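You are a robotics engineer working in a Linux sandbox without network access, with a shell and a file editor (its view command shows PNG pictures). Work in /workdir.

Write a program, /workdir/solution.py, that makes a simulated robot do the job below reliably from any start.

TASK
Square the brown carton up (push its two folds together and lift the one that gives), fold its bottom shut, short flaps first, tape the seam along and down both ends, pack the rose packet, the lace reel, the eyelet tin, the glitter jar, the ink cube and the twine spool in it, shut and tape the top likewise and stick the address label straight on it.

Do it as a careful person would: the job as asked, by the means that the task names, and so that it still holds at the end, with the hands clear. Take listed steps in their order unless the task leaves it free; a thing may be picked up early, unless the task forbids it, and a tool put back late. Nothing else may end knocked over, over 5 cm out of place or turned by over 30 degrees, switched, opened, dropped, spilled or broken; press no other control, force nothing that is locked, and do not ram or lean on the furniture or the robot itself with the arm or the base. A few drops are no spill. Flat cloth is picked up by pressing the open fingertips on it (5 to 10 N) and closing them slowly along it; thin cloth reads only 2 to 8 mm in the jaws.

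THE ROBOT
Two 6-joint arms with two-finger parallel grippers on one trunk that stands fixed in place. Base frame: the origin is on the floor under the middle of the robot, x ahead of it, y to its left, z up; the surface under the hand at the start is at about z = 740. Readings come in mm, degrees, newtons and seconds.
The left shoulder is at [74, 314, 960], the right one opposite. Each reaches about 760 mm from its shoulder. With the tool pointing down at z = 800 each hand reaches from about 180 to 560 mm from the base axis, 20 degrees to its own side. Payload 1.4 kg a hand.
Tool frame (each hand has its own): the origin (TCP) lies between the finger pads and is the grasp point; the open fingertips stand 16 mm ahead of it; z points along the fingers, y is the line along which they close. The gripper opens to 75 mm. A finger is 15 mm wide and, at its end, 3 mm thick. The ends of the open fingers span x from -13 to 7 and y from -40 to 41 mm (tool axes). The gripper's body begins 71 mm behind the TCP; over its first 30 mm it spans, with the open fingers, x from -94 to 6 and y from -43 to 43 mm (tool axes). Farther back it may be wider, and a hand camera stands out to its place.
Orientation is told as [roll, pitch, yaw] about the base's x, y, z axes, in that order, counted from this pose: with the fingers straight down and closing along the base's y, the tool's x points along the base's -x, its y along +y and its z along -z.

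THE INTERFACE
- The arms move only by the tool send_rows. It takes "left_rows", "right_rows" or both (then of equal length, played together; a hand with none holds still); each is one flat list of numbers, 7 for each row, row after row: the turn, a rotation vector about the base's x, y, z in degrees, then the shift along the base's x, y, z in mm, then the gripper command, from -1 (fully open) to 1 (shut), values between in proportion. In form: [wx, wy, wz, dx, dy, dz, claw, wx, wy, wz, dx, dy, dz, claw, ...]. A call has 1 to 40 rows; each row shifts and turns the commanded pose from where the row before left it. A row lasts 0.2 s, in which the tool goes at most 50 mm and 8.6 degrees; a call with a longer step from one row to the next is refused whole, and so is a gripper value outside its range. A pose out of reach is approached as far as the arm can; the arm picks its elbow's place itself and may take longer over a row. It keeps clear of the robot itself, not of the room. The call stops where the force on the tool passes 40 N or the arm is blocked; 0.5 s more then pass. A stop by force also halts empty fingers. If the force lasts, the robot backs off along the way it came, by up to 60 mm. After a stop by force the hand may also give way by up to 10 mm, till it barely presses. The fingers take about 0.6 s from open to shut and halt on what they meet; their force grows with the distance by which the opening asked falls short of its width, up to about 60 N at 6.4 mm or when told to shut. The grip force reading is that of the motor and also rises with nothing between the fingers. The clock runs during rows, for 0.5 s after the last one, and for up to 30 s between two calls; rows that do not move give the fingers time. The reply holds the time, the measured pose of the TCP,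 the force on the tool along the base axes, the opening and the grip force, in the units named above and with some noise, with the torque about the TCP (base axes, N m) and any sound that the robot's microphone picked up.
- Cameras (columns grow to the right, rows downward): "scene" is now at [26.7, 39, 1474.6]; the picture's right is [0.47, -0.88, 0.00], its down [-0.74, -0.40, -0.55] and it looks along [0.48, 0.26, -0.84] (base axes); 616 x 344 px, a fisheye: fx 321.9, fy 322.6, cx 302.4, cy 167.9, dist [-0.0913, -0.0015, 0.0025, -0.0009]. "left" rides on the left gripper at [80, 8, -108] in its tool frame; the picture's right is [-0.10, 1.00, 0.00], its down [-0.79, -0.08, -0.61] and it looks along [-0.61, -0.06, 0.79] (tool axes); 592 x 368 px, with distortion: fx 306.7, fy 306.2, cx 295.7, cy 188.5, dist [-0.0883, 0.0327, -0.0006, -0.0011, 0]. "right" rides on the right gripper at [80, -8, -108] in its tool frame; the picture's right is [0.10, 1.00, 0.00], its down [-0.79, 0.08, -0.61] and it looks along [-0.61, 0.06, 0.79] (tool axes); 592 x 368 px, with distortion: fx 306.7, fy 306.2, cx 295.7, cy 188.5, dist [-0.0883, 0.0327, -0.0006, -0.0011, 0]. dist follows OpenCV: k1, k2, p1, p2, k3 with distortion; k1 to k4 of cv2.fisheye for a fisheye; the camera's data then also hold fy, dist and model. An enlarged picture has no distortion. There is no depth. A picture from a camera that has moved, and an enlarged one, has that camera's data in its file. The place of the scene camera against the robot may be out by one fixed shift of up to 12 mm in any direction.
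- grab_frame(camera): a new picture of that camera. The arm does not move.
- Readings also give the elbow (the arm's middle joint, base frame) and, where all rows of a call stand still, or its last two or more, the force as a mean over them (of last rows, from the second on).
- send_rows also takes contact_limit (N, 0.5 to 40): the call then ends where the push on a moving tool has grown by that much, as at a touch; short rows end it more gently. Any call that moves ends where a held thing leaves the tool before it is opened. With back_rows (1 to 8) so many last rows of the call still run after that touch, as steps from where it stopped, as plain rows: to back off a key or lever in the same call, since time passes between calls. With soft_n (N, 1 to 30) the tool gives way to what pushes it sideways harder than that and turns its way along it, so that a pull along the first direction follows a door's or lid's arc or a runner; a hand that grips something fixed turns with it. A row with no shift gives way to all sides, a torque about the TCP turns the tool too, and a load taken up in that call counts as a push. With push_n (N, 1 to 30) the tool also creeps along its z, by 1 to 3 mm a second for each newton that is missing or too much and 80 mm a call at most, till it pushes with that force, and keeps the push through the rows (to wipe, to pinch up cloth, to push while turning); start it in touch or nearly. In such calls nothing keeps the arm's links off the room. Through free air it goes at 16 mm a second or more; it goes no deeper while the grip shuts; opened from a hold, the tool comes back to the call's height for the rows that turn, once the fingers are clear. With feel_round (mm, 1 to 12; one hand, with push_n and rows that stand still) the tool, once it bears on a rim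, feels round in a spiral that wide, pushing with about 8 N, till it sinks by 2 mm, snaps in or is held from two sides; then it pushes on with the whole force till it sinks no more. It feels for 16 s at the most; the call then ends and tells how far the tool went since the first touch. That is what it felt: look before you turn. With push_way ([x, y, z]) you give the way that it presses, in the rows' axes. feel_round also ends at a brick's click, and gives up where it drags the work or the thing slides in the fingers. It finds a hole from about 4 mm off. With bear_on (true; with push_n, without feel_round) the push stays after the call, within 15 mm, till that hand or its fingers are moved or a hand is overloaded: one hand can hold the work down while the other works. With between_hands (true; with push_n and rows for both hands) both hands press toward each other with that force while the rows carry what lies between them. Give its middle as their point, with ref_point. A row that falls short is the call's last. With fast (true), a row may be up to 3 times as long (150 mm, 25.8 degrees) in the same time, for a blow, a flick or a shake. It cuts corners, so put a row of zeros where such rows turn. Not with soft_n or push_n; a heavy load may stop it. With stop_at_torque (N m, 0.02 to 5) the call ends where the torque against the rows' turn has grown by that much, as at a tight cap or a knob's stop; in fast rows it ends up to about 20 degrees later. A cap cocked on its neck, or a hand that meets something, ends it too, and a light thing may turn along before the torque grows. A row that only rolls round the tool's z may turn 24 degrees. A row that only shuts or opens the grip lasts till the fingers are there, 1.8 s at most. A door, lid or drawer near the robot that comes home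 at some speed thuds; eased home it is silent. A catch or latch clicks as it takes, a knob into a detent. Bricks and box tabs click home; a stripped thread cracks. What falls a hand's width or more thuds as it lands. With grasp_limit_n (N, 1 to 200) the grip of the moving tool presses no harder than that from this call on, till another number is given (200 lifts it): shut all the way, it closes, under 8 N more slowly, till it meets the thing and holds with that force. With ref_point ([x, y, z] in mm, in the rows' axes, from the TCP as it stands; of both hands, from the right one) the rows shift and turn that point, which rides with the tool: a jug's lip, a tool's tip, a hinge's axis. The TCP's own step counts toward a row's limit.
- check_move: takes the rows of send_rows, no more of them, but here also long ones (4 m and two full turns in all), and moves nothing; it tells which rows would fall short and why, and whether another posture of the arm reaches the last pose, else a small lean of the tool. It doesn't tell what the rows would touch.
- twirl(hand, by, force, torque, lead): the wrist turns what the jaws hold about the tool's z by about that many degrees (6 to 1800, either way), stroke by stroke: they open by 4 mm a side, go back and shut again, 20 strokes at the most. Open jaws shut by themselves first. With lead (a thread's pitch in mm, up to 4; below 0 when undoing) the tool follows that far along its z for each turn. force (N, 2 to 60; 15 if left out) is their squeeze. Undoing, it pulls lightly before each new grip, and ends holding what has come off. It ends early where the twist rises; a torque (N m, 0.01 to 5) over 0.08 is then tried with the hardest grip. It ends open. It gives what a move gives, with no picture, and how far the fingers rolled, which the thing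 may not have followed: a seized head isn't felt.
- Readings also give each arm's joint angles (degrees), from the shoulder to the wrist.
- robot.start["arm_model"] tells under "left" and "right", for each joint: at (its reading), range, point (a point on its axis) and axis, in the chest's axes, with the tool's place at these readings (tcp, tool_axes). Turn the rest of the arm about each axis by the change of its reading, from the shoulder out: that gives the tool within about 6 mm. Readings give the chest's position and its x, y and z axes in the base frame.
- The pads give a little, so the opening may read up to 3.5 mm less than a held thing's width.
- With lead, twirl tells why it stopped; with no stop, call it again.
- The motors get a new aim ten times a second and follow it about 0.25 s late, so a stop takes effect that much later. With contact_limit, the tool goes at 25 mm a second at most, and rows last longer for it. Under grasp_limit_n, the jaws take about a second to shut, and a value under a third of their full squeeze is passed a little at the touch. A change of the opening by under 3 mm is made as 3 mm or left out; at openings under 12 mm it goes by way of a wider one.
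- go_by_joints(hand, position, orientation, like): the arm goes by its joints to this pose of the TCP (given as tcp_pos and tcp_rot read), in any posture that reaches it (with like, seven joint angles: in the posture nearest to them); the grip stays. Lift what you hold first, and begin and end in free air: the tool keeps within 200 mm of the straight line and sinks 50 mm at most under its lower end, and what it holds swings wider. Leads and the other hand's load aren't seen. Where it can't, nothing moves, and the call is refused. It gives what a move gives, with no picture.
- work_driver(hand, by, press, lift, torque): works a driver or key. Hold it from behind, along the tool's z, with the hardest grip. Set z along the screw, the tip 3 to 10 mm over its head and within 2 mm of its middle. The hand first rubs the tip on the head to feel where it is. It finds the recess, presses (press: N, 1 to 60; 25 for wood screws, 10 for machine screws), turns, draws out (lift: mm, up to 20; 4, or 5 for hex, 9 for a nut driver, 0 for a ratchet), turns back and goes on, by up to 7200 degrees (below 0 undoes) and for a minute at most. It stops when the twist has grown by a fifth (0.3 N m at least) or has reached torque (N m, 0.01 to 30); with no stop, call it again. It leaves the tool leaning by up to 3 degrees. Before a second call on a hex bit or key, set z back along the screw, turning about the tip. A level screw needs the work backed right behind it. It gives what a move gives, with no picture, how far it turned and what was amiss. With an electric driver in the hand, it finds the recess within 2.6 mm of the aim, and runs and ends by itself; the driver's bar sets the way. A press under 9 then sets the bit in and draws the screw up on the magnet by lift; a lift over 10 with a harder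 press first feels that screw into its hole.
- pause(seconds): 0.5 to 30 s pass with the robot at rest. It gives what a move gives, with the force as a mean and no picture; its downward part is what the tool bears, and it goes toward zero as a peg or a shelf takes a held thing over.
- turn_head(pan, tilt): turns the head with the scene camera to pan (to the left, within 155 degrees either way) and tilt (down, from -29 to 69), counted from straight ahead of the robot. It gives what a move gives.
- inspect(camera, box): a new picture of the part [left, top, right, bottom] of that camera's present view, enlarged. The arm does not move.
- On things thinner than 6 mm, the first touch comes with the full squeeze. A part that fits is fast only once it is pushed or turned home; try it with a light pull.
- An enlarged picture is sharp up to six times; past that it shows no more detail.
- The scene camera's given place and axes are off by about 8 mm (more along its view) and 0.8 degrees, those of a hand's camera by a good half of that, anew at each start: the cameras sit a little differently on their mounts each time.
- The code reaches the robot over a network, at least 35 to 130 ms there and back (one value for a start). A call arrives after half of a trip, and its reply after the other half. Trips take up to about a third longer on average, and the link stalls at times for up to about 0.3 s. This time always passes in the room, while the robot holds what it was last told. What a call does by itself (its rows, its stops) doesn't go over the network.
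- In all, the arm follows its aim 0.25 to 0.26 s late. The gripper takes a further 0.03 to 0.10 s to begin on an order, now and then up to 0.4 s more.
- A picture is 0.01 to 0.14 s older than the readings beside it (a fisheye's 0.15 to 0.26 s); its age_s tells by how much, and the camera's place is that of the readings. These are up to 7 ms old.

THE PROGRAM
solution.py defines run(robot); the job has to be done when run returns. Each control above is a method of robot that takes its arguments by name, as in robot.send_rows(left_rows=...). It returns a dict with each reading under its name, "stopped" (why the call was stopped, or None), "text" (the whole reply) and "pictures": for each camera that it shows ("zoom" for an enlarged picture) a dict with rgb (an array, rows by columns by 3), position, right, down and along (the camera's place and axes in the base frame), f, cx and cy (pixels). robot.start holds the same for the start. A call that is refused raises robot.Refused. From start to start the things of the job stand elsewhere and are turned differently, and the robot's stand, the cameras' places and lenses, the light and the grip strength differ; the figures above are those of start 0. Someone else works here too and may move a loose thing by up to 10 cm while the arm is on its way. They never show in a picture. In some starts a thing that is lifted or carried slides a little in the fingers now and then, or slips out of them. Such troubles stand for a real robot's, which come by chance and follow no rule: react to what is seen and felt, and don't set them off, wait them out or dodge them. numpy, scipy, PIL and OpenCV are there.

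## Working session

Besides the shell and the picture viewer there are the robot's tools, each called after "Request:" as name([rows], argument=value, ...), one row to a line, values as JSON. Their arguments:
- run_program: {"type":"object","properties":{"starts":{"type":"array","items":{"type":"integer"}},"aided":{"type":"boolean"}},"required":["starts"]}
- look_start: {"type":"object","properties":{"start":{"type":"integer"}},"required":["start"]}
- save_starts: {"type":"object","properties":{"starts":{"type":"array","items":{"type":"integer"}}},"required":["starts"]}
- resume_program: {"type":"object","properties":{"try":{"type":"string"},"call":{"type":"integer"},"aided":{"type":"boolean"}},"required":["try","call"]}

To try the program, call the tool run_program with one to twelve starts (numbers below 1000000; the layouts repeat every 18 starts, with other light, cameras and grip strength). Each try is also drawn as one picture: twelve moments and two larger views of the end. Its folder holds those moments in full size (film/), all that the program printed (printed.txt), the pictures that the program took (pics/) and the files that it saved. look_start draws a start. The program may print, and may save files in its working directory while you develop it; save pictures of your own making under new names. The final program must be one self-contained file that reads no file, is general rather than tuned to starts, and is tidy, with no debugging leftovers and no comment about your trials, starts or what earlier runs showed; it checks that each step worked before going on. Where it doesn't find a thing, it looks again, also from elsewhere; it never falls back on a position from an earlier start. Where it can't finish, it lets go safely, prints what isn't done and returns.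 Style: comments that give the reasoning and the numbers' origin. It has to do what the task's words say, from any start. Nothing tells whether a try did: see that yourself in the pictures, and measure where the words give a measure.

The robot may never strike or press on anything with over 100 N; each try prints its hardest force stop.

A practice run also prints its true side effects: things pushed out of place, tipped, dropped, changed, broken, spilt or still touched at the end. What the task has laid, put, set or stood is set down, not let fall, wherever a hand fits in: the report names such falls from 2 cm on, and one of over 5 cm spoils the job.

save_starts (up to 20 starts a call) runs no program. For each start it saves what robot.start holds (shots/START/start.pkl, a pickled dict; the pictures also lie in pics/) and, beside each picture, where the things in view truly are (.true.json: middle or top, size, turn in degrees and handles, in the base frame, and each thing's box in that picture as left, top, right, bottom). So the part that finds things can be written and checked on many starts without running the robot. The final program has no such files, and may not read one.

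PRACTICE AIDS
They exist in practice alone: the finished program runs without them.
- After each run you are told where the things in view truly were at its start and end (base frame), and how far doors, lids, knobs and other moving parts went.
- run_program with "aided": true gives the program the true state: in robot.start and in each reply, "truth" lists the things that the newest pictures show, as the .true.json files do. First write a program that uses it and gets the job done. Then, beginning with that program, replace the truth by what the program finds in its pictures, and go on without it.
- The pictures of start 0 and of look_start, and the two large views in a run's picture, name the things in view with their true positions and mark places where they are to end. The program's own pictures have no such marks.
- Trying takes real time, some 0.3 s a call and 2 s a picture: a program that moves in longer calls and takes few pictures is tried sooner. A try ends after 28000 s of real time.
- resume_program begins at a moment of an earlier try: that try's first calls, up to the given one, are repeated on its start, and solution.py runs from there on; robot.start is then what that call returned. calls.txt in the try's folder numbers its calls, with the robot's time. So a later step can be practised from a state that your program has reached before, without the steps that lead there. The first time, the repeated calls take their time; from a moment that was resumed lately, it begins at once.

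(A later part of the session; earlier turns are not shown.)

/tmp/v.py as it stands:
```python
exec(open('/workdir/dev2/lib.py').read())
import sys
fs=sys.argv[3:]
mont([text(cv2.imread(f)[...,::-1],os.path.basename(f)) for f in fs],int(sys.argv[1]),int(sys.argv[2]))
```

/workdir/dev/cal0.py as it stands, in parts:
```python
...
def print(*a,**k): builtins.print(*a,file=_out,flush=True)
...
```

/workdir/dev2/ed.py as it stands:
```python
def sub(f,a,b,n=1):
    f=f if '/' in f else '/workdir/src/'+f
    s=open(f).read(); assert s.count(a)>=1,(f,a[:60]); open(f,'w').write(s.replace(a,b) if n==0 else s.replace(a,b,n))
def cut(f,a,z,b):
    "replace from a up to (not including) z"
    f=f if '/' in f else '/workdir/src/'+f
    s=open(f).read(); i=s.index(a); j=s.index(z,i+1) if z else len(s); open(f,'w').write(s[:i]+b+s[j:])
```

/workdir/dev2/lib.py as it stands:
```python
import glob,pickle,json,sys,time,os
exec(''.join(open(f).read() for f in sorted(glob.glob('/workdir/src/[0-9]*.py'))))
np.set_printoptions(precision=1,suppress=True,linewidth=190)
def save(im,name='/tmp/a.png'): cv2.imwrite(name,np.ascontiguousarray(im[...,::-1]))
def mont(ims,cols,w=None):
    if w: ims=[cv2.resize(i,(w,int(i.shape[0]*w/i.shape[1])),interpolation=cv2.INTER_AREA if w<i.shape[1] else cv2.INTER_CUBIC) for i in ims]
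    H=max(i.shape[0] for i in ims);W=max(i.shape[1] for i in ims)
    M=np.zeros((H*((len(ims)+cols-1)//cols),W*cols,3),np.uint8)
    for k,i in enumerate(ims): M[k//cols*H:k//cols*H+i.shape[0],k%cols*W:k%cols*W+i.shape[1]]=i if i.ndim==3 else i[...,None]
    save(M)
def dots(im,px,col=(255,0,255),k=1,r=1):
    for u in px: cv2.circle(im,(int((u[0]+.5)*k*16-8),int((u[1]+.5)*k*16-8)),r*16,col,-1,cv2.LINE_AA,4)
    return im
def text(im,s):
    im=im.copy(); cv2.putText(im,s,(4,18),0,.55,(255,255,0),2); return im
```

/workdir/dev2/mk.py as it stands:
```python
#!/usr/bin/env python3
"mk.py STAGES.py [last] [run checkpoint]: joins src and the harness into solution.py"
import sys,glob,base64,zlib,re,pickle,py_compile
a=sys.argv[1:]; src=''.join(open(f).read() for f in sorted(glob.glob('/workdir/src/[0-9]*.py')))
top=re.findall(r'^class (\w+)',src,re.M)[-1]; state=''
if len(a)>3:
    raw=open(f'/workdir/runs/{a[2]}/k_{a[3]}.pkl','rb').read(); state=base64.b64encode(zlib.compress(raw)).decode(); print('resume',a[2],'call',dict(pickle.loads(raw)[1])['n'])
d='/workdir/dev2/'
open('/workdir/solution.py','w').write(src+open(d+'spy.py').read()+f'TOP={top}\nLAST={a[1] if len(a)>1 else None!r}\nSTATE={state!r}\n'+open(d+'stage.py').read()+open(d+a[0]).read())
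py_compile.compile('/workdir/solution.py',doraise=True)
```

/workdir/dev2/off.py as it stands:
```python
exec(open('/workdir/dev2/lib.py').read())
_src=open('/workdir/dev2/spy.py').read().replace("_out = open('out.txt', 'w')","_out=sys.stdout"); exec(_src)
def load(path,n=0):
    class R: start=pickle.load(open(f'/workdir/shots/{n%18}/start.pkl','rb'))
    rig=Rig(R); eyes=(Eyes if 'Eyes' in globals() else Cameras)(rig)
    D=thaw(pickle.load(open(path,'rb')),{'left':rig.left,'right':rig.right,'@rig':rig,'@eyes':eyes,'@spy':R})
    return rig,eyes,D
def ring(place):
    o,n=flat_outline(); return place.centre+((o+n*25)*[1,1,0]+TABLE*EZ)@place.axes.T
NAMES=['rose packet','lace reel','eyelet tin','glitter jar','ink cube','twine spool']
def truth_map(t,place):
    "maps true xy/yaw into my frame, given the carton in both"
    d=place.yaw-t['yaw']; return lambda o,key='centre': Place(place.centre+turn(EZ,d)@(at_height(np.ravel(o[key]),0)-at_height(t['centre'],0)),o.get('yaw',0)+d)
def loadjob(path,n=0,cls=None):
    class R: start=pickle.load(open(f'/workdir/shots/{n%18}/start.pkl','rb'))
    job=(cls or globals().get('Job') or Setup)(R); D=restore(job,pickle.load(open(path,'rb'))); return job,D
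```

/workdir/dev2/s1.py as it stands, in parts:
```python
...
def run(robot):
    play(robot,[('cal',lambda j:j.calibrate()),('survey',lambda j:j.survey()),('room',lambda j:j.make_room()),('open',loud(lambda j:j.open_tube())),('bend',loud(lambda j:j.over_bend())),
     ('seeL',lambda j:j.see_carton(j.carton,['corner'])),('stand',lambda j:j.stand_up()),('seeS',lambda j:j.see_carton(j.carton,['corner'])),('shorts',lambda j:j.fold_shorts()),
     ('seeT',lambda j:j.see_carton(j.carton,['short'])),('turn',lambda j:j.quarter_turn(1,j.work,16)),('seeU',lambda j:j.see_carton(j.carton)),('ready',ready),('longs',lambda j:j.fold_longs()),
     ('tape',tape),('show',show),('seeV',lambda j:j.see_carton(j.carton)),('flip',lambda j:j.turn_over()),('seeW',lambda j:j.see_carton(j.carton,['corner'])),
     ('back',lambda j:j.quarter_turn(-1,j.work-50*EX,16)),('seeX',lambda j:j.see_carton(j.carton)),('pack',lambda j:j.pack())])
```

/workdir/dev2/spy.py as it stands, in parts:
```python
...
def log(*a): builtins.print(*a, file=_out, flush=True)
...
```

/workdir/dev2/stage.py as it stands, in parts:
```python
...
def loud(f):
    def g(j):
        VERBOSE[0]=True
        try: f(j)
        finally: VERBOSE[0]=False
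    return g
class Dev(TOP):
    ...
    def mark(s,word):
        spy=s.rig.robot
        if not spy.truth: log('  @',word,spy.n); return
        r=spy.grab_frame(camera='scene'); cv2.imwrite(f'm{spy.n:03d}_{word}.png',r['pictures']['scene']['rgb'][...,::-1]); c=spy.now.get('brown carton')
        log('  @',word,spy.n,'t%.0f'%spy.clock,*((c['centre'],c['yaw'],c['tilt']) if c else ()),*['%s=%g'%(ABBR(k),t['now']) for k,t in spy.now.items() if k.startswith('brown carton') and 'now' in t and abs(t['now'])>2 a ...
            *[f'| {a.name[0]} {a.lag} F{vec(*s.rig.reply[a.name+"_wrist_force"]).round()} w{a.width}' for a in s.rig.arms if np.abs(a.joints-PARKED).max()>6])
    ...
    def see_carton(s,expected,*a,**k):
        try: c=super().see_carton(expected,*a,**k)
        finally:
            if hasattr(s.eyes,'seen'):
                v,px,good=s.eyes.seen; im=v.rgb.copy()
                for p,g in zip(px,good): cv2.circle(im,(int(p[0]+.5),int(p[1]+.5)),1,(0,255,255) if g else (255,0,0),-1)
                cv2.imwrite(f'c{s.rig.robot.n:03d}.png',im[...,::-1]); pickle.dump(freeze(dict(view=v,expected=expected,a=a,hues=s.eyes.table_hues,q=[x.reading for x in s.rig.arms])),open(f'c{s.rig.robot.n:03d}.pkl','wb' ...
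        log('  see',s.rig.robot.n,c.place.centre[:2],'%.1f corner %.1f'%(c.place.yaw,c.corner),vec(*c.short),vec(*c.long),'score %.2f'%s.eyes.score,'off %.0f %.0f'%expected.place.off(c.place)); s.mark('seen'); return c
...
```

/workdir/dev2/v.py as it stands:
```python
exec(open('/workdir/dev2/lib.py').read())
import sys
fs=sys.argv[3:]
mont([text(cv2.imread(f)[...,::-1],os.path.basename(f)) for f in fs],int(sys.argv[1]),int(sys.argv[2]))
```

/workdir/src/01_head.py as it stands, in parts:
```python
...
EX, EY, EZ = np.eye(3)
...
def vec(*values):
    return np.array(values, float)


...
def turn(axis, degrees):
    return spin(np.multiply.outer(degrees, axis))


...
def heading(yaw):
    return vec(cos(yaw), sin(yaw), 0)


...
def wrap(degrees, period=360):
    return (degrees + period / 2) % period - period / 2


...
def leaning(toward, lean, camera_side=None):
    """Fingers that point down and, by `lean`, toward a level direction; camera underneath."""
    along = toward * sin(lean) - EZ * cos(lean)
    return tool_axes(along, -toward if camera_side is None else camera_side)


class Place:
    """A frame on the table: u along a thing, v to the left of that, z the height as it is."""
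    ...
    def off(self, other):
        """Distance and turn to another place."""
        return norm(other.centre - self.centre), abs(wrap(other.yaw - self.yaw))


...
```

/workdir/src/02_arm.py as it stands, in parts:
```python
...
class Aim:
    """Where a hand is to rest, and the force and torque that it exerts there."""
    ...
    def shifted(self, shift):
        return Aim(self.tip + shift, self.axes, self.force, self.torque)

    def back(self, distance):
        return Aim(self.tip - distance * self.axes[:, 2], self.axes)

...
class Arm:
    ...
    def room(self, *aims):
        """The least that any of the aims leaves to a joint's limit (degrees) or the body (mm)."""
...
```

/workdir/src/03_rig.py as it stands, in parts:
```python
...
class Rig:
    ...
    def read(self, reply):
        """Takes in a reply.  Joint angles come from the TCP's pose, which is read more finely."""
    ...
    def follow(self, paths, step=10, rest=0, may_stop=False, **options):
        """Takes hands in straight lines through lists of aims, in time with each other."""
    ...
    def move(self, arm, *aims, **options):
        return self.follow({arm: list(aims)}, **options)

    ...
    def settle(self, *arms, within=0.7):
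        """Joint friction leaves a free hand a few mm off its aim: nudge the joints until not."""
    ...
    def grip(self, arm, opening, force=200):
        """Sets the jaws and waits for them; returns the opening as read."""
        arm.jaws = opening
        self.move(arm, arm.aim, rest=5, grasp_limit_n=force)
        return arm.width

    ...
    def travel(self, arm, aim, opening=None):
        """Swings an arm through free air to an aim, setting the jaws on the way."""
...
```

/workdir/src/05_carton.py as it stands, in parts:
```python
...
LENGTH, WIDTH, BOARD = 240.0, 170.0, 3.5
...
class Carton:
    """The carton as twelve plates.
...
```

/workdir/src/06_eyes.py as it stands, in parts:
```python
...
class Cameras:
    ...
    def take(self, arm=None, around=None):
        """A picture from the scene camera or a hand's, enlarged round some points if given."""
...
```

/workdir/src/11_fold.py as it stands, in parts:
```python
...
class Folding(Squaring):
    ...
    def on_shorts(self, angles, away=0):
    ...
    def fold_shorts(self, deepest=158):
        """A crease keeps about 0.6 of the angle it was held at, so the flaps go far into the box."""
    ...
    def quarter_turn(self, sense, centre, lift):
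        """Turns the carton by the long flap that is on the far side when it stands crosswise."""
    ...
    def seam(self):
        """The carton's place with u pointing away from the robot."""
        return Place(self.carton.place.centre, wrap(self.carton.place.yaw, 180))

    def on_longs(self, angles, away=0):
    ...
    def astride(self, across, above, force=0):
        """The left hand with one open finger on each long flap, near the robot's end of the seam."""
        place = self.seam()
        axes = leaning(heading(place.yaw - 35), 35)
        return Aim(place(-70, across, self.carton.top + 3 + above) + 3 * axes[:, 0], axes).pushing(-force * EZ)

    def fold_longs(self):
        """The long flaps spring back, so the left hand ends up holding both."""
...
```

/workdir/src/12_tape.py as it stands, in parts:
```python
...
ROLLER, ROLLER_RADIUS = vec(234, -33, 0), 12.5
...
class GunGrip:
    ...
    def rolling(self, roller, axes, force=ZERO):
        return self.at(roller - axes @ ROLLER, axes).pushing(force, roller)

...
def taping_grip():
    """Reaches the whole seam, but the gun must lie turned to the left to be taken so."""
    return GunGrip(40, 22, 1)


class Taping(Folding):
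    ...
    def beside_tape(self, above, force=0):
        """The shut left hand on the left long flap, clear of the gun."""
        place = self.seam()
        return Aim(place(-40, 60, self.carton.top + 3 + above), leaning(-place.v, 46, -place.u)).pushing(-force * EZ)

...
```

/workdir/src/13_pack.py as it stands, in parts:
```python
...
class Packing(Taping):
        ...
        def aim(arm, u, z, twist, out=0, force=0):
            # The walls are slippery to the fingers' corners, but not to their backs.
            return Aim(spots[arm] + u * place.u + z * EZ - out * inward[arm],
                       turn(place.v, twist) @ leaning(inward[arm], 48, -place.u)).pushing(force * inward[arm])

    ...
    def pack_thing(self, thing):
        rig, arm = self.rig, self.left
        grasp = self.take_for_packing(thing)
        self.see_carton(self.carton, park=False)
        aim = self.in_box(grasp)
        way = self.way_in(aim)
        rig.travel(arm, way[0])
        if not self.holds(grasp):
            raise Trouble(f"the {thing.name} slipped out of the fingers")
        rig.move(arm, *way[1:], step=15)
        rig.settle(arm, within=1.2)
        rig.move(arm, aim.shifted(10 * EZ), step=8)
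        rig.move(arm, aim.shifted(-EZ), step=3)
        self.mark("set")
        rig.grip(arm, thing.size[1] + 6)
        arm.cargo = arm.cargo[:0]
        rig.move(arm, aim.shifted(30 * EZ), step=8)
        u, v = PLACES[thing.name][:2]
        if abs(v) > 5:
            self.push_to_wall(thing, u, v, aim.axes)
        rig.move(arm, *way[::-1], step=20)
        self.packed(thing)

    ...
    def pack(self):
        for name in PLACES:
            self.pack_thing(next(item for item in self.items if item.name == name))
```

View /tmp/a.png

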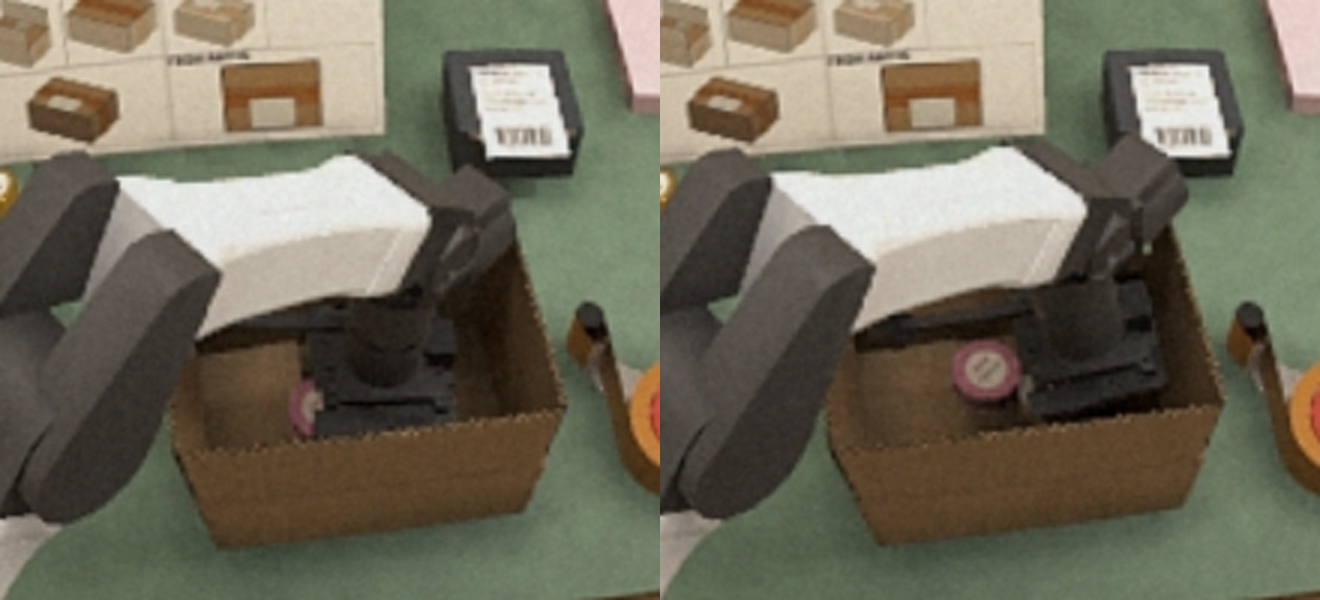

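```bash
cd /workdir; cat > /tmp/t.py <<'E'
exec(open('/workdir/dev2/off.py').read())
job,D=loadjob('runs/068_start0/k_pack.pkl',0,Packing)
rig=job.rig; L,R=rig.arms; grip=taping_grip()
wall, top = LENGTH / 2 + BOARD + ROLLER_RADIUS, ROLLER_RADIUS
pts=[(135,36,70,(0,0)),(160,10,73,(0,0)),(152,-54,75,(0,0)),(wall,-54,75,(-9,0)),(104,top,72,(0,-9)),(-108,top,40,(0,-9)),(-wall-10,-18,40,(0,0)),(-wall,-32,42,(9,0)),(-wall,-52,42,(9,0)),(-wall,-52,48,(9,0)),(-wall,-52,60,(5,0)),(-165,-20,62,(0,0))]
for X in (395,405,415,425):
  for Y in (-45,-10,20):
    job.carton=Carton(Place(vec(X,Y,0),0),shut_below=True); place=job.seam(); out=[]
    for u,z,s,f in pts:
        a=grip.rolling(place(u,0,job.carton.top+z),place.axes@turn(EY,s)@turn(EX,90),f[0]*place.u+f[1]*EZ); out.append(round(R.room(a)))
    lo=job.on_longs([0,45,90]); 
    print(X,Y,out,'longs',[round(a.room(*lo[a])) for a in rig.arms],'astride',round(L.room(job.astride(0,0,14),job.astride(8,80))),round(L.room(job.beside_tape(0,20))))
for X in (340,365,395):
  for Y in (-45,-25,20):
    job.carton=Carton(Place(vec(X,Y,0),90),shut_below=True); s=job.on_shorts([0,45,90,135,158]); print(X,Y,[round(a.room(*s[a])) for a in rig.arms])
E
python3 /tmp/t.py
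```

```text
395 -45 [26, 25, 24, 18, 29, 11, -5, -12, -1, -9, 13, 20] longs [36, 32] astride 36 47
395 -10 [30, 28, 27, 21, 33, 14, 8, 7, -3, 7, 16, 23] longs [34, 32] astride 36 45
395 20 [33, 28, 30, 23, 36, 17, 12, 11, 8, 11, 20, 26] longs [33, 33] astride 36 44
405 -45 [26, 24, 24, 18, 29, 11, -6, -12, -1, -8, 14, 21] longs [35, 32] astride 42 46
405 -10 [30, 26, 27, 21, 32, 14, 8, 6, -2, 7, 17, 23] longs [34, 32] astride 41 45
405 20 [33, 23, 30, 23, 35, 18, 12, 11, 8, 11, 20, 26] longs [33, 33] astride 41 44
415 -45 [26, 23, 24, 18, 29, 12, -7, -11, -1, -6, 14, 21] longs [35, 32] astride 48 46
415 -10 [29, 21, 27, 20, 32, 14, 8, 7, -1, 7, 17, 24] longs [34, 32] astride 48 45
415 20 [31, 19, 29, 23, 35, 18, 12, 11, 8, 12, 21, 27] longs [33, 33] astride 48 43
425 -45 [25, 18, 23, 18, 28, 12, -7, -10, -1, -3, 15, 22] longs [35, 32] astride 56 46
425 -10 [29, 17, 26, 20, 32, 15, 8, 7, 0, 8, 18, 24] longs [34, 32] astride 55 44
425 20 [27, 15, 27, 22, 35, 18, 12, 11, 8, 12, 22, 27] longs [33, 33] astride 52 43
340 -45 [37, 30]
340 -25 [35, 32]
340 20 [33, 34]
365 -45 [36, 29]
365 -25 [35, 32]
365 20 [33, 34]
395 -45 [36, 29]
395 -25 [35, 32]
395 20 [33, 33]
```

```bash
cd /workdir; cat > /tmp/e.py <<'E'
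exec(open('/workdir/dev2/ed.py').read())
sub('13_pack.py','''        rig.move(arm, *way[1:], step=15)
        rig.settle(arm, within=1.2)
        rig.move(arm, aim.shifted(10 * EZ), step=8)
''','''        self.mark("way0")
        rig.move(arm, *way[1:], step=15)
        self.mark("way3")
        rig.settle(arm, within=1.2)
        self.mark("settled")
        rig.move(arm, aim.shifted(10 * EZ), step=8)
        self.mark("above")
''')
sub('/workdir/dev2/s1.py',"('pack',lambda j:j.pack())])","""('pack',lambda j:j.pack()),
     ('seeP',lambda j:j.see_carton(j.carton)),('shorts2',loud(lambda j:j.fold_shorts())),('seeQ',lambda j:j.see_carton(j.carton,['short'])),('turn2',loud(lambda j:j.quarter_turn(1,vec(405,25,0),2))),
     ('seeR',lambda j:j.see_carton(j.carton)),('longs2',lambda j:j.fold_longs()),('tape2',tape),('show2',show)])""")
E
python3 /tmp/e.py; cd dev2; ./mk.py s1.py show2 068_start0 pack
```

```text
resume 068_start0 call 507
```

Request:
resume_program(try="068_start0", call=507, aided=true)

```text
start 0: the program ran to its end; ended at 1223 s after 110 calls; force stops 0; side effects: none; picture: runs/069_start0/film.png
truly, at the start (base frame, mm): brown carton middle [405.0, 35.0, 742.0], turned -90.0 degrees; rose packet middle [387.0, 220.0, 757.0], turned 75.0 degrees; brown carton inside top [360.0, 35.0, 828.0], turned -90.0 degrees; lace reel middle [267.0, 219.0, 753.0], turned 16.0 degrees; eyelet tin middle [332.0, 386.0, 753.0], turned 11.0 degrees; glitter jar middle [620.0, 325.0, 759.0], turned 45.0 degrees; ink cube middle [603.0, 218.0, 752.0], turned 109.0 degrees; twine spool middle [607.0, 117.0, 759.0], turned -140.0 degrees; address label middle [640.0, -180.0, 815.0], turned -90.0 degrees; brown carton back bottom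 flap middle [311.0, -135.0, 752.0], turned to 0.0 degrees (shut 90.0, open 0.0); brown carton front bottom flap middle [311.0, 35.0, 742.0], turned to 0.0 degrees (shut 90.0, open 0.0); brown carton left bottom flap middle [315.0, 70.0, 749.0], turned to 0.0 degrees (shut 90.0, open 0.0); brown carton back wall middle [405.0, -135.0, 752.0], turned to 178.0 degrees (shut 90.0, open 0.0); brown carton left wall middle [405.0, 70.0, 749.0], turned to 2.0 degrees (shut 90.0, open 0.0); brown carton back top flap middle [499.0, -135.0, 752.0], turned to 0.0 degrees (shut 90.0, open 0.0); second stapler arm middle [417.0, 485.0, 781.0], turned to -0.0 degrees (shut 0.0, open 9.0)
truly, at the end (base frame, mm): brown carton middle [402.0, -64.0, 792.0], turned 179.0 degrees; rose packet middle [408.0, -36.0, 763.0], turned -1.0 degrees; lace reel middle [375.0, 76.0, 759.0], turned 52.0 degrees; eyelet tin middle [430.0, 81.0, 759.0], turned -6.0 degrees; glitter jar middle [429.0, 24.0, 766.0], turned 41.0 degrees; ink cube middle [411.0, 23.0, 805.0], turned -4.0 degrees; twine spool middle [378.0, 21.0, 773.0], turned -123.0 degrees; address label middle [640.0, -180.0, 815.0], turned -90.0 degrees; second stapler arm middle [417.0, 485.0, 781.0], turned to -0.0 degrees (shut 0.0, open 9.0); parcel tape roll middle [435.0, -590.0, 764.0], turned -90.0 degrees; stapler middle [415.0, 485.0, 756.0], turned -5.0 degrees; red tape gun middle [325.0, -318.0, 769.0], turned 65.0 degrees
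truly, parts that move: brown carton back bottom flap turns from 90 (shut) to 0 (open) degrees: 0 at the start, 0 to 90.3 on the way, 90 at the end; brown carton front bottom flap turns from 90 (shut) to 0 (open) degrees: 0 at the start, 0 to 90.3 on the way, 90 at the end; brown carton left bottom flap turns from 90 (shut) to 0 (open) degrees: 0 at the start, 0 to 92.8 on the way, 89.8 at the end; brown carton back wall turns from 90 (shut) to 0 (open) degrees: 178 at the start, 92.2 to 178 on the way, 92.3 at the end; brown carton left wall turns from 90 (shut) to 0 (open) degrees: 2 at the start, 2 to 87.8 on the way, 87.8 at the end; brown carton back top flap turns from 90 (shut) to 0 (open) degrees: 0 at the start, -1.3 to 90.4 on the way, 90.4 at the end; second stapler arm turns from 0 (shut) to 9 (open) degrees: -0 at the start, -0 to -0 on the way, -0 at the end; brown carton right top flap turns from 90 (shut) to 0 (open) degrees: 0.7 at the start, -1.5 to 157.1 on the way, 95.5 at the end
```

```bash
cd /workdir; cut -c1-230 runs/069_start0/out.txt; python3 dev2/v.py 3 500 runs/069_start0/m*shorts.png runs/069_start0/m*astride.png runs/069_start0/z*.png
```

```text
  see 510 [363.2 -16.3] -86.2 corner 92.1 [-1.2 -0.5] [0.4 0.9] score 1.00 off 0 0
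  @ seen 511 t982 [278.0, -22.0, 792.0] 94.0 90
== seeP call 511 t982
    f 514 l [357.   75.5 784.4] F[-0.2  3.2 -1.3] lag[ 0.1 -3.  -2.1] read[ 1. -3.  0.] w0.0 r [ 369.3 -108.1  784.4] F[ 0.2 -3.2 -1.3] lag[0.1 0.4 2.2] read[3. 4. 2.] w0.0 heard: rip heard: rip heard: rip heard: rip heard: rip he
  @ shorts 516 t1014 [278.0, -22.0, 792.0] 94.0 90 ltf=160.3 rtf=157.1 lw=87.8 rw=87.8 rbf=89.9 lbf=89.9 bbf=90.1 fbf=90.1 | l [-0.3 -2.6 -2.3] F[ 0. -2.  2.] w0.0 | r [ 0.3 -0.3  1.8] F[-1.  2.  2.] w0.0
    f 517 l [359.2  43.3 843.2] F[ 0.  -0.  -3.5] lag[-4.8  2.1 -6.4] read[ 3. -1. -1.] w0.0 r [367.2 -75.9 843.2] F[-0.   0.  -3.5] lag[-0.6 -4.1 -1.5] read[-0.  1. -2.] w0.0
    f 518 l [357.7  66.1 895.4] F[0. 0. 0.] lag[-3.3 -3.8 -3.5] read[ 2. -1.  0.] w0.0 r [368.7 -98.7 895.4] F[0. 0. 0.] lag[-0.3 -2.6 -1.3] read[ 0.  0. -2.] w0.0
== shorts2 call 518 t1018
  see 521 [363.2 -16.1] -86.2 corner 92.2 [92.  83.8] [-0.5  0.9] score 0.99 off 0 0
  @ seen 522 t1030 [278.0, -22.0, 792.0] 94.0 90
== seeQ call 522 t1030
    f 524 l [446.5  38.3 929.4] F[0. 0. 0.] lag[-1.8 -2.9 -2.4] read[1. 1. 1.] w47.5
    f 525 l [446.5  38.3 929.4] F[0. 0. 0.] lag[-0.1 -0.3 -1. ] read[-3.  1. -1.] w47.5
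    f 526 l [448.4   9.6 905.2] F[0. 0. 0.] lag[-1.4  1.  -1.5] read[-0.  0.  2.] w47.5
    f 527 l [448.4   9.6 905.2] F[0. 0. 0.] lag[-1.5  1.3 -2.5] read[-1.  0.  0.] w3.0
    f 528 l [385.  111.8 907.2] F[0. 0. 0.] lag[-3.3 -3.1 -3.8] read[ 0.  1. -1.] w3.0
    f 529 l [385.  111.8 905.2] F[0. 0. 0.] lag[-3.6 -3.5 -2.2] read[-1.  0.  1.] w3.0
    f 530 l [385.  111.8 905.2] F[0. 0. 0.] lag[-2.6 -0.8 -2.5] read[-1.  2.  0.] w45.0
    f 531 l [335.  111.8 947.2] F[0. 0. 0.] lag[-3.8  0.6 -2.7] read[ 2. -2.  1.] w45.0
== turn2 call 531 t1054
  see 533 [398.3  19.5] -1.8 corner 92.0 [92.  83.8] [-0.   0.7] score 0.97 off 9 2
  @ seen 534 t1058 [401.0, -63.0, 792.0] 179.0 90
== seeR call 534 t1058
  @ longs 538 t1073 [401.0, -63.0, 792.0] 179.0 90 ftf=90.4 btf=90.4 rtf=95.5 ltf=97.7 fbf=90.1 bbf=90.1 rbf=89.8 | l [-3.6  8.3 -1.5] F[ 3. 12. 21.] w0.0 | r [-1.7 -6.3 -0.1] F[-4. -7. 13.] w0.0
  @ astride 543 t1087 [401.0, -63.0, 792.0] 179.0 90 ftf=90.5 rtf=95.5 rw=87.8 btf=90.4 ltf=97.7 rbf=89.8 fbf=90 | l [ 0.7 -5.   1.9] F[-2.  7. 21.] w75.0 | r [-1.7 -6.3 -0.1] F[-1. -6. 12.] w0.0
== longs2 call 545 t1091
  look over 547 lag [-1.9  0.3  0.2] w 56.5 [324.0, -317.0, 769.0] [[301.0, -409.0, 769.0]] 65.0 0
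  look held 553 lag [ 0.2 -0.8  0.6] w 21.8 [325.0, -316.0, 832.0] [[301.0, -408.0, 831.0]] 65.0 1
   555  135.0  36.0 70 (0, 0)  -> u  128.3 v -1.9 z  35.1 e 70.8 [ 3.4  0.8  0.4  0.1 -0.  -0.3] L [ 1. -3. -0.] : rip : rip : rip : rip : rip : rip : rip : rip : rip : rip : rip : rip : rip : rip : rip : rip : rip : rip : snap
   556  160.0  10.0 73 (0, 0)  -> u  157.3 v -1.5 z   8.1 e 73.9 [ 4.8  1.6  1.4  0.2 -0.  -0.2] L [ 1. -3. -0.]
   557  152.0 -54.0 75 (0, 0)  -> u  150.2 v -3.1 z -54.0 e 76.1 [ 5.7  3.1  1.4  0.4 -0.  -0.1] L [ 1. -3. -0.]
   558  136.0 -54.0 75 (-3, 0) -> u  137.0 v  3.1 z -52.6 e 75.6 [ 5.7  1.5  0.7  0.2 -0.  -0.2] L [ 0. -4.  0.]
   559  136.0 -54.0 75 (-9, 0) -> u  139.9 v  4.6 z -50.3 e 75.5 [ 5.6 -0.8 -1.1 -0.3  0.  -0.2] L [ 2. -4.  1.] : rip, snap, rip
   560  136.0 -46.0 75 (-9, 0) -> u  139.4 v  3.4 z -45.3 e 75.5 [ 5.6 -2.5 -1.5 -0.6  0.  -0.2] L [ 2. -4.  1.]
   561  136.0 -36.0 75 (-9, 0) -> u  139.2 v  2.6 z -36.6 e 75.5 [ 5.5 -3.8 -1.2 -1.   0.  -0.2] L [ 2. -4.  1.] : rip
   562  136.0 -26.0 75 (-9, 0) -> u  138.9 v  2.2 z -25.7 e 75.6 [ 5.5 -4.9 -1.3 -1.1  0.  -0.4] L [ 2. -4.  1.]
   563  136.0 -14.0 75 (-9, 0) -> u  139.1 v  1.2 z -13.6 e 75.6 [ 5.5 -5.5 -1.5 -1.2  0.  -0.5] L [ 2. -4.  1.] : rip
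   564  136.0 -12.0 75 (-1, 0) -> u  134.5 v -5.5 z -14.0 e 76.0 [ 5.5 -2.7 -0.5 -0.7  0.  -0.4] L [ 1. -4.  1.]
   565  139.0  18.0 73 (0, 0)  -> u  136.2 v -5.5 z  13.7 e 74.4 [ 7.  -0.1  1.6 -0.2  0.  -0.2] L [ 1. -3.  0.]
   566  106.0  20.0 72 (0, 0)  -> u  104.3 v -3.2 z  18.0 e 73.4 [ 7.9  1.5  2.6  0.1 -0.  -0.2] L [ 1. -3.  0.]
   567  106.0  12.5 72 (0, -4) -> u  105.2 v -2.9 z  12.0 e 73.4 [ 8.4  2.9  2.6  0.3 -0.   0.1] L [ 1. -3.  0.] : rip
   568  104.0  12.5 72 (0, -9) -> u  105.8 v  1.0 z  12.7 e 73.0 [ 7.5  2.4  2.6  0.2 -0.   0.1] L [ 1. -4.  0.]
   569   90.0  12.5 72 (0, -9) -> u   99.8 v  0.9 z  13.3 e 71.7 [ 2.6  2.1  2.6  0.2 -0.   0.2] L [ 1. -4.  0.] : rip
   570   76.0  12.5 72 (0, -9) -> u   80.3 v -1.0 z  13.1 e 71.8 [ 0.4  2.7  2.6  0.2 -0.   0.3] L [ 1. -4.  0.] : rip
   571   62.0  12.5 72 (0, -9) -> u   63.5 v -0.8 z  13.0 e 71.9 [-0.3  3.1  2.6  0.3 -0.   0.5] L [ 1. -4.  0.]
  @ half 572 t1138 [401.0, -64.0, 792.0] 179.0 90 rtf=95.5 rw=87.8 btf=90.4 ftf=90.4 rbf=89.7 bbf=90 | l [ 1.1 -3.6  0.5] F[-1.  2. 21.] w74.8 | r [ 0.8 -2.2 -2.3] F[3. 1. 1.] w21.8
   578   48.0  12.5 69 (0, -9) -> u   46.9 v -0.5 z  12.9 e 70.0 [ 0.3  3.4  2.6  0.4 -0.   0.4] L [-1. -2.  1.] : rip
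   579   33.8  12.5 67 (0, -9) -> u   32.0 v -0.5 z  13.1 e 67.4 [ 1.2  3.6  2.6  0.3 -0.   0.4] L [-1. -2.  1.] : rip
   580   19.6  12.5 64 (0, -9) -> u   18.9 v  1.0 z  12.9 e 64.7 [ 1.5  3.1  2.6  0.3 -0.   0.5] L [-1. -2.  1.] : rip
   581    5.5  12.5 61 (0, -9) -> u    5.4 v -0.5 z  12.9 e 62.0 [ 1.6  3.3  2.6  0.2 -0.   0.4] L [-1. -2.  1.]
   582   -8.7  12.5 58 (0, -9) -> u   -9.0 v -0.0 z  12.8 e 59.6 [ 1.7  3.3  2.6  0.3 -0.   0.3] L [-1. -2.  1.] : rip
   583  -22.9  12.5 56 (0, -9) -> u  -24.1 v -0.4 z  12.8 e 57.2 [ 2.3  3.5  2.6  0.3 -0.   0.3] L [-1. -2.  1.] : rip
   584  -37.1  12.5 53 (0, -9) -> u  -38.1 v -0.4 z  12.8 e 54.4 [ 2.8  3.7  2.6  0.2 -0.   0.4] L [-1. -2.  1.]
   585  -51.3  12.5 50 (0, -9) -> u  -50.0 v  1.2 z  12.7 e 51.3 [ 2.2  3.1  2.6  0.1 -0.   0.5] L [-1. -2.  1.] : rip
   586  -65.5  12.5 48 (0, -9) -> u  -66.6 v -0.1 z  12.6 e 48.9 [ 2.7  3.1  2.6  0.1 -0.   0.4] L [-1. -2.  1.] : rip
   587  -79.6  12.5 45 (0, -9) -> u  -80.6 v  0.6 z  12.2 e 46.2 [ 3.2  2.8  2.6  0.  -0.   0.4] L [-1. -2.  1.] : rip
   588  -93.8  12.5 42 (0, -9) -> u  -92.8 v  0.5 z  12.4 e 43.3 [ 2.7  2.6  2.6 -0.1  0.   0.3] L [-1. -2.  1.]
   589 -108.0  12.5 40 (0, -9) -> u -108.2 v  1.7 z  12.3 e 40.9 [ 2.8  1.7  2.6 -0.1  0.   0.2] L [-1. -2.  1.] : rip
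   590 -112.0  12.5 40 (0, -1) -> u -112.3 v -1.4 z  10.4 e 40.4 [ 3.   2.4  2.6  0.2 -0.   0.1] L [-1. -2.  1.]
   591 -140.0  14.0 40 (0, 0)  -> u -139.1 v -1.9 z  14.2 e 39.9 [ 2.5  3.4  2.5  0.6 -0.  -0.1] L [-1. -2.  1.]
   592 -146.0 -18.0 40 (0, 0)  -> u -143.5 v -2.3 z -17.4 e 39.9 [ 1.3  4.6  2.2  0.8 -0.  -0.3] L [-1. -2.  1.]
   593 -136.0 -17.0 40 (3, 0)  -> u -136.7 v -0.3 z -18.4 e 40.2 [ 1.3  4.7  2.9  1.  -0.  -0.4] L [-1. -2.  1.] : rip
   594 -136.0 -14.0 42 (9, 0)  -> u -136.9 v -1.1 z -15.3 e 41.5 [ 1.3  5.2  3.6  1.5 -0.  -0.6] L [-3. -2.  0.]
   595 -136.0 -22.0 42 (9, 0)  -> u -136.8 v  1.7 z -20.4 e 41.6 [ 1.3  4.4  2.8  1.4 -0.  -0.8] L [-2. -2.  0.]
   596 -136.0 -32.0 42 (9, 0)  -> u -136.6 v  4.9 z -27.3 e 41.4 [ 1.2  1.9  0.4  0.9 -0.  -0.9] L [-2. -2.  0.] : rip
   597 -136.0 -42.0 42 (9, 0)  -> u -137.0 v  7.4 z -35.2 e 41.2 [ 1.1 -1.8 -3.   0.1 -0.  -0.9] L [-2. -2.  0.]
   598 -136.0 -52.0 42 (9, 0)  -> u -136.5 v  7.2 z -46.9 e 41.1 [ 1.  -5.4 -5.5 -0.4  0.  -1.2] L [-2. -2.  0.] : rip
  @ near 599 t1184 [402.0, -64.0, 792.0] 179.0 90 btf=90.4 rtf=95.5 ftf=90.4 rw=87.7 bbf=90 rbf=89.7 | l [-2.4 -2.1  0.1] F[ 5.  6. 23.] w0.0 | r [-4.4  3.8  6.3] F[-10.  -1.   1.] w21.8
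   600 -136.0 -52.0 48 (5, 0)  -> u -135.7 v -2.5 z -52.5 e 47.2 [ 1.  -4.1 -5.3 -0.4  0.  -1.2] L [-1. -2.  0.]
   601 -136.0 -52.0 54 (5, 0)  -> u -138.1 v -1.6 z -55.3 e 53.7 [ 1.1 -3.4 -3.6 -0.2  0.  -1.2] L [-2. -2.  0.] : snap, rip, snap, rip, snap
   602 -136.0 -52.0 60 (5, 0)  -> u -140.7 v -1.9 z -55.0 e 60.0 [ 1.1 -2.4 -2.1 -0.   0.  -1.5] L [-2. -2.  0.]
   603 -150.0 -50.0 62 (0, 0)  -> u -154.2 v -6.4 z -54.2 e 62.5 [ 3.3  0.7 -0.   0.3 -0.  -1. ] L [-1. -2.  1.]
   604 -165.0 -20.0 62 (0, 0)  -> u -164.7 v -4.0 z -23.3 e 62.3 [ 3.2  2.7  1.7  0.6 -0.  -0.5] L [-1. -2.  1.]
   605 -165.0  40.0 62 (0, 0)  -> u -165.1 v -2.8 z  38.9 e 62.4 [ 3.3  4.1  2.2  0.6 -0.  -0.2] L [-1. -2.  1.]
  @ taped 608 t1198 [402.0, -64.0, 792.0] 179.0 90 btf=90.4 rtf=95.5 ftf=90.4 rw=87.7 ltf=97.7 bbf=90 | l [-4.8 -2.5 -4.3] F[ 2. -0. -2.] w0.0 | r [-2.  -3.1 -2.2] F[-1.  1. -5.] w21.8
== tape2 call 614 t1215
[('parcel tape roll', {'name': 'parcel tape roll', 'centre': [435.0, -590.0, 764.0], 'size': [104.0, 104.0, 48.0], 'yaw': -90.0, 'tilt': 0, 'foot_top_z': [740.0, 788.0]}), ('red tape gun', {'name': 'red tape gun', 'centre': [325.0
== show2 call 617 t1223
real 451
```

View /tmp/a.png

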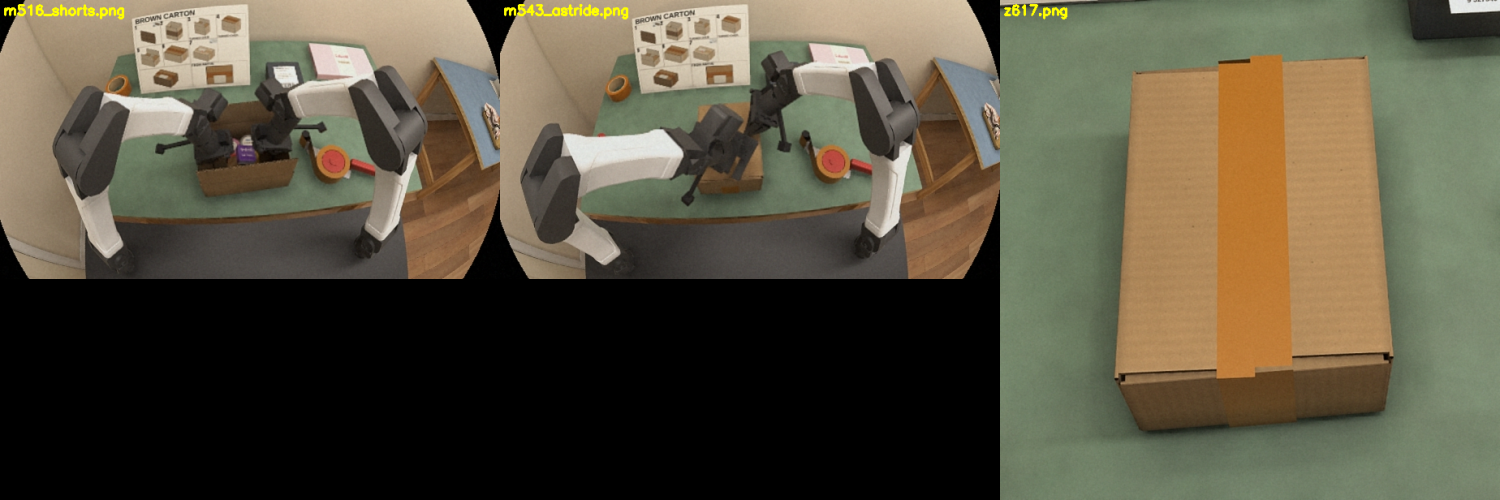

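```bash
cd /workdir; cat > dev2/s2.py <<'E'
exec_s1=None
E
python3 - <<'E'
s=open('/workdir/dev2/s1.py').read()
s=s.replace("('show2',show)])","('show2',show),*MORE])")
open('/workdir/dev2/s1.py','w').write(s+"\nMORE=[]\n")
m=open('/workdir/dev2/mk.py').read()
m=m.replace("+open(d+a[0]).read())","+open(d+'s1.py').read()+(open(d+a[0]).read() if a[0]!='s1.py' else ''))")
open('/workdir/dev2/mk.py','w').write(m)
E
cat > dev2/s2.py <<'E'
def shot(j,name,arm=None,around=None):
    v=j.eyes.take(arm,around); cv2.imwrite(f'z{j.rig.robot.n:03d}_{name}.png',v.rgb[...,::-1]); return v
def lab(j):
    t=j.rig.robot.now.get('address label'); log('   label',t and {k:v for k,v in t.items() if k!='name'},'w',j.right.width,'lag',j.right.lag,*j.rig.sounds[follow.n:]); follow.n=len(j.rig.sounds)
def card(j):
    L=j.label.place; log(L.centre,L.yaw)
    shot(j,'card',None,[vec(x,y,z) for x,z in((690,740),(760,830)) for y in (-100,130)]); lab(j)
    shot(j,'label',None,[L(a,b,815) for a in(-90,90) for b in(-80,80)]); lab(j)
    arm=j.right
    for yaw,pitch,d in ((0,70,110),(45,75,110)):
        h=heading(L.yaw+wrap(-L.yaw,180)*0+yaw) if abs(L.yaw)<90 else heading(L.yaw+180+yaw)
        p=Place(L.centre,wrap(L.yaw,180))
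        a=Aim(p(-57,0,815),leaning(heading(p.yaw+yaw),pitch,-EY)).back(d)
        log('room',arm.room(a))
        try: j.rig.travel(arm,a,40); shot(j,'hand',arm)
        except Trouble as e: log(e)
MORE=[('card',card)]
E
cd dev2; ./mk.py s2.py card 069_start0 show2
```

```text
resume 069_start0 call 617
```

Request:
resume_program(try="069_start0", call=617, aided=true)

```text
start 0: the program ran to its end; ended at 1233 s after 7 calls; force stops 0; side effects: none; picture: runs/070_start0/film.png
truly, at the start (base frame, mm): brown carton middle [405.0, 35.0, 742.0], turned -90.0 degrees; rose packet middle [387.0, 220.0, 757.0], turned 75.0 degrees; brown carton inside top [360.0, 35.0, 828.0], turned -90.0 degrees; lace reel middle [267.0, 219.0, 753.0], turned 16.0 degrees; eyelet tin middle [332.0, 386.0, 753.0], turned 11.0 degrees; glitter jar middle [620.0, 325.0, 759.0], turned 45.0 degrees; ink cube middle [603.0, 218.0, 752.0], turned 109.0 degrees; twine spool middle [607.0, 117.0, 759.0], turned -140.0 degrees; address label middle [640.0, -180.0, 815.0], turned -90.0 degrees; brown carton back bottom flap middle [311.0, -135.0, 752.0], turned to 0.0 degrees (shut 90.0, open 0.0); brown carton front bottom flap middle [311.0, 35.0, 742.0], turned to 0.0 degrees (shut 90.0, open 0.0); brown carton left bottom flap middle [315.0, 70.0, 749.0], turned to 0.0 degrees (shut 90.0, open 0.0); brown carton back wall middle [405.0, -135.0, 752.0], turned to 178.0 degrees (shut 90.0, open 0.0); brown carton left wall middle [405.0, 70.0, 749.0], turned to 2.0 degrees (shut 90.0, open 0.0); brown carton back top flap middle [499.0, -135.0, 752.0], turned to 0.0 degrees (shut 90.0, open 0.0); second stapler arm middle [417.0, 485.0, 781.0], turned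 to -0.0 degrees (shut 0.0, open 9.0)
truly, at the end (base frame, mm): brown carton middle [402.0, -64.0, 792.0], turned 179.0 degrees; rose packet middle [408.0, -36.0, 763.0], turned -1.0 degrees; lace reel middle [375.0, 76.0, 759.0], turned 52.0 degrees; eyelet tin middle [430.0, 81.0, 759.0], turned -6.0 degrees; glitter jar middle [429.0, 24.0, 766.0], turned 41.0 degrees; ink cube middle [411.0, 23.0, 805.0], turned -4.0 degrees; twine spool middle [378.0, 21.0, 773.0], turned -123.0 degrees; address label middle [640.0, -180.0, 815.0], turned -90.0 degrees; red tape gun middle [325.0, -318.0, 769.0], turned 65.0 degrees; label feeder middle [666.0, -180.0, 777.0], turned -90.0 degrees; brown carton front top flap middle [402.0, -21.0, 843.0], turned to 90.4 degrees (shut 90.0, open 0.0); brown carton front bottom flap middle [402.0, -21.0, 742.0], turned to 90.0 degrees (shut 90.0, open 0.0); brown carton left top flap middle [479.0, 20.0, 833.0], turned to 97.7 degrees (shut 90.0, open 0.0); brown carton left wall middle [522.0, 21.0, 792.0], turned to 87.7 degrees (shut 90.0, open 0.0); brown carton left bottom flap middle [479.0, 20.0, 745.0], turned to 89.7 degrees (shut 90.0, open 0.0); parcel tape roll middle [435.0, -590.0, 764.0], turned -90.0 degrees
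truly, parts that move: brown carton back bottom flap turns from 90 (shut) to 0 (open) degrees: 0 at the start, 0 to 90.2 on the way, 90 at the end; brown carton front bottom flap turns from 90 (shut) to 0 (open) degrees: 0 at the start, 0 to 90.2 on the way, 90 at the end; brown carton left bottom flap turns from 90 (shut) to 0 (open) degrees: 0 at the start, 0 to 89.9 on the way, 89.7 at the end; brown carton back wall turns from 90 (shut) to 0 (open) degrees: 178 at the start, 92.2 to 178 on the way, 92.3 at the end; brown carton left wall turns from 90 (shut) to 0 (open) degrees: 2 at the start, 2 to 87.8 on the way, 87.7 at the end; brown carton back top flap turns from 90 (shut) to 0 (open) degrees: 0 at the start, -0.5 to 90.4 on the way, 90.4 at the end; second stapler arm turns from 0 (shut) to 9 (open) degrees: -0 at the start, -0 to -0 on the way, -0 at the end; brown carton front top flap turns from 90 (shut) to 0 (open) degrees: -0.1 at the start, -0.1 to 90.5 on the way, 90.4 at the end
```

```bash
cd /workdir; cut -c1-330 runs/070_start0/out.txt; python3 dev2/v.py 2 750 runs/070_start0/z*.png
```

```text
[ 637.  -187.5    0. ] -0.6714791849042248
   label {'centre': [640.0, -180.0, 815.0], 'size': [76.0, 114.0, 0.0], 'yaw': -90.0, 'tilt': 0, 'foot_top_z': [814.0, 816.0]} w 55.8 lag [-0.7 -1.3 -0.7] heard: rip heard: rip heard: rip heard: rip heard: rip heard: rip heard: rip heard: rip heard: rip heard: rip heard: rip heard: rip heard: rip heard: rip heard: rip heard: rip
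   label {'centre': [640.0, -180.0, 815.0], 'size': [76.0, 114.0, 0.0], 'yaw': -90.0, 'tilt': 0, 'foot_top_z': [814.0, 816.0]} w 55.8 lag [-0.7 -1.3 -0.7]
room 23.29682891740414
room 21.340728230441144
== card call 624 t1233
real 10
```

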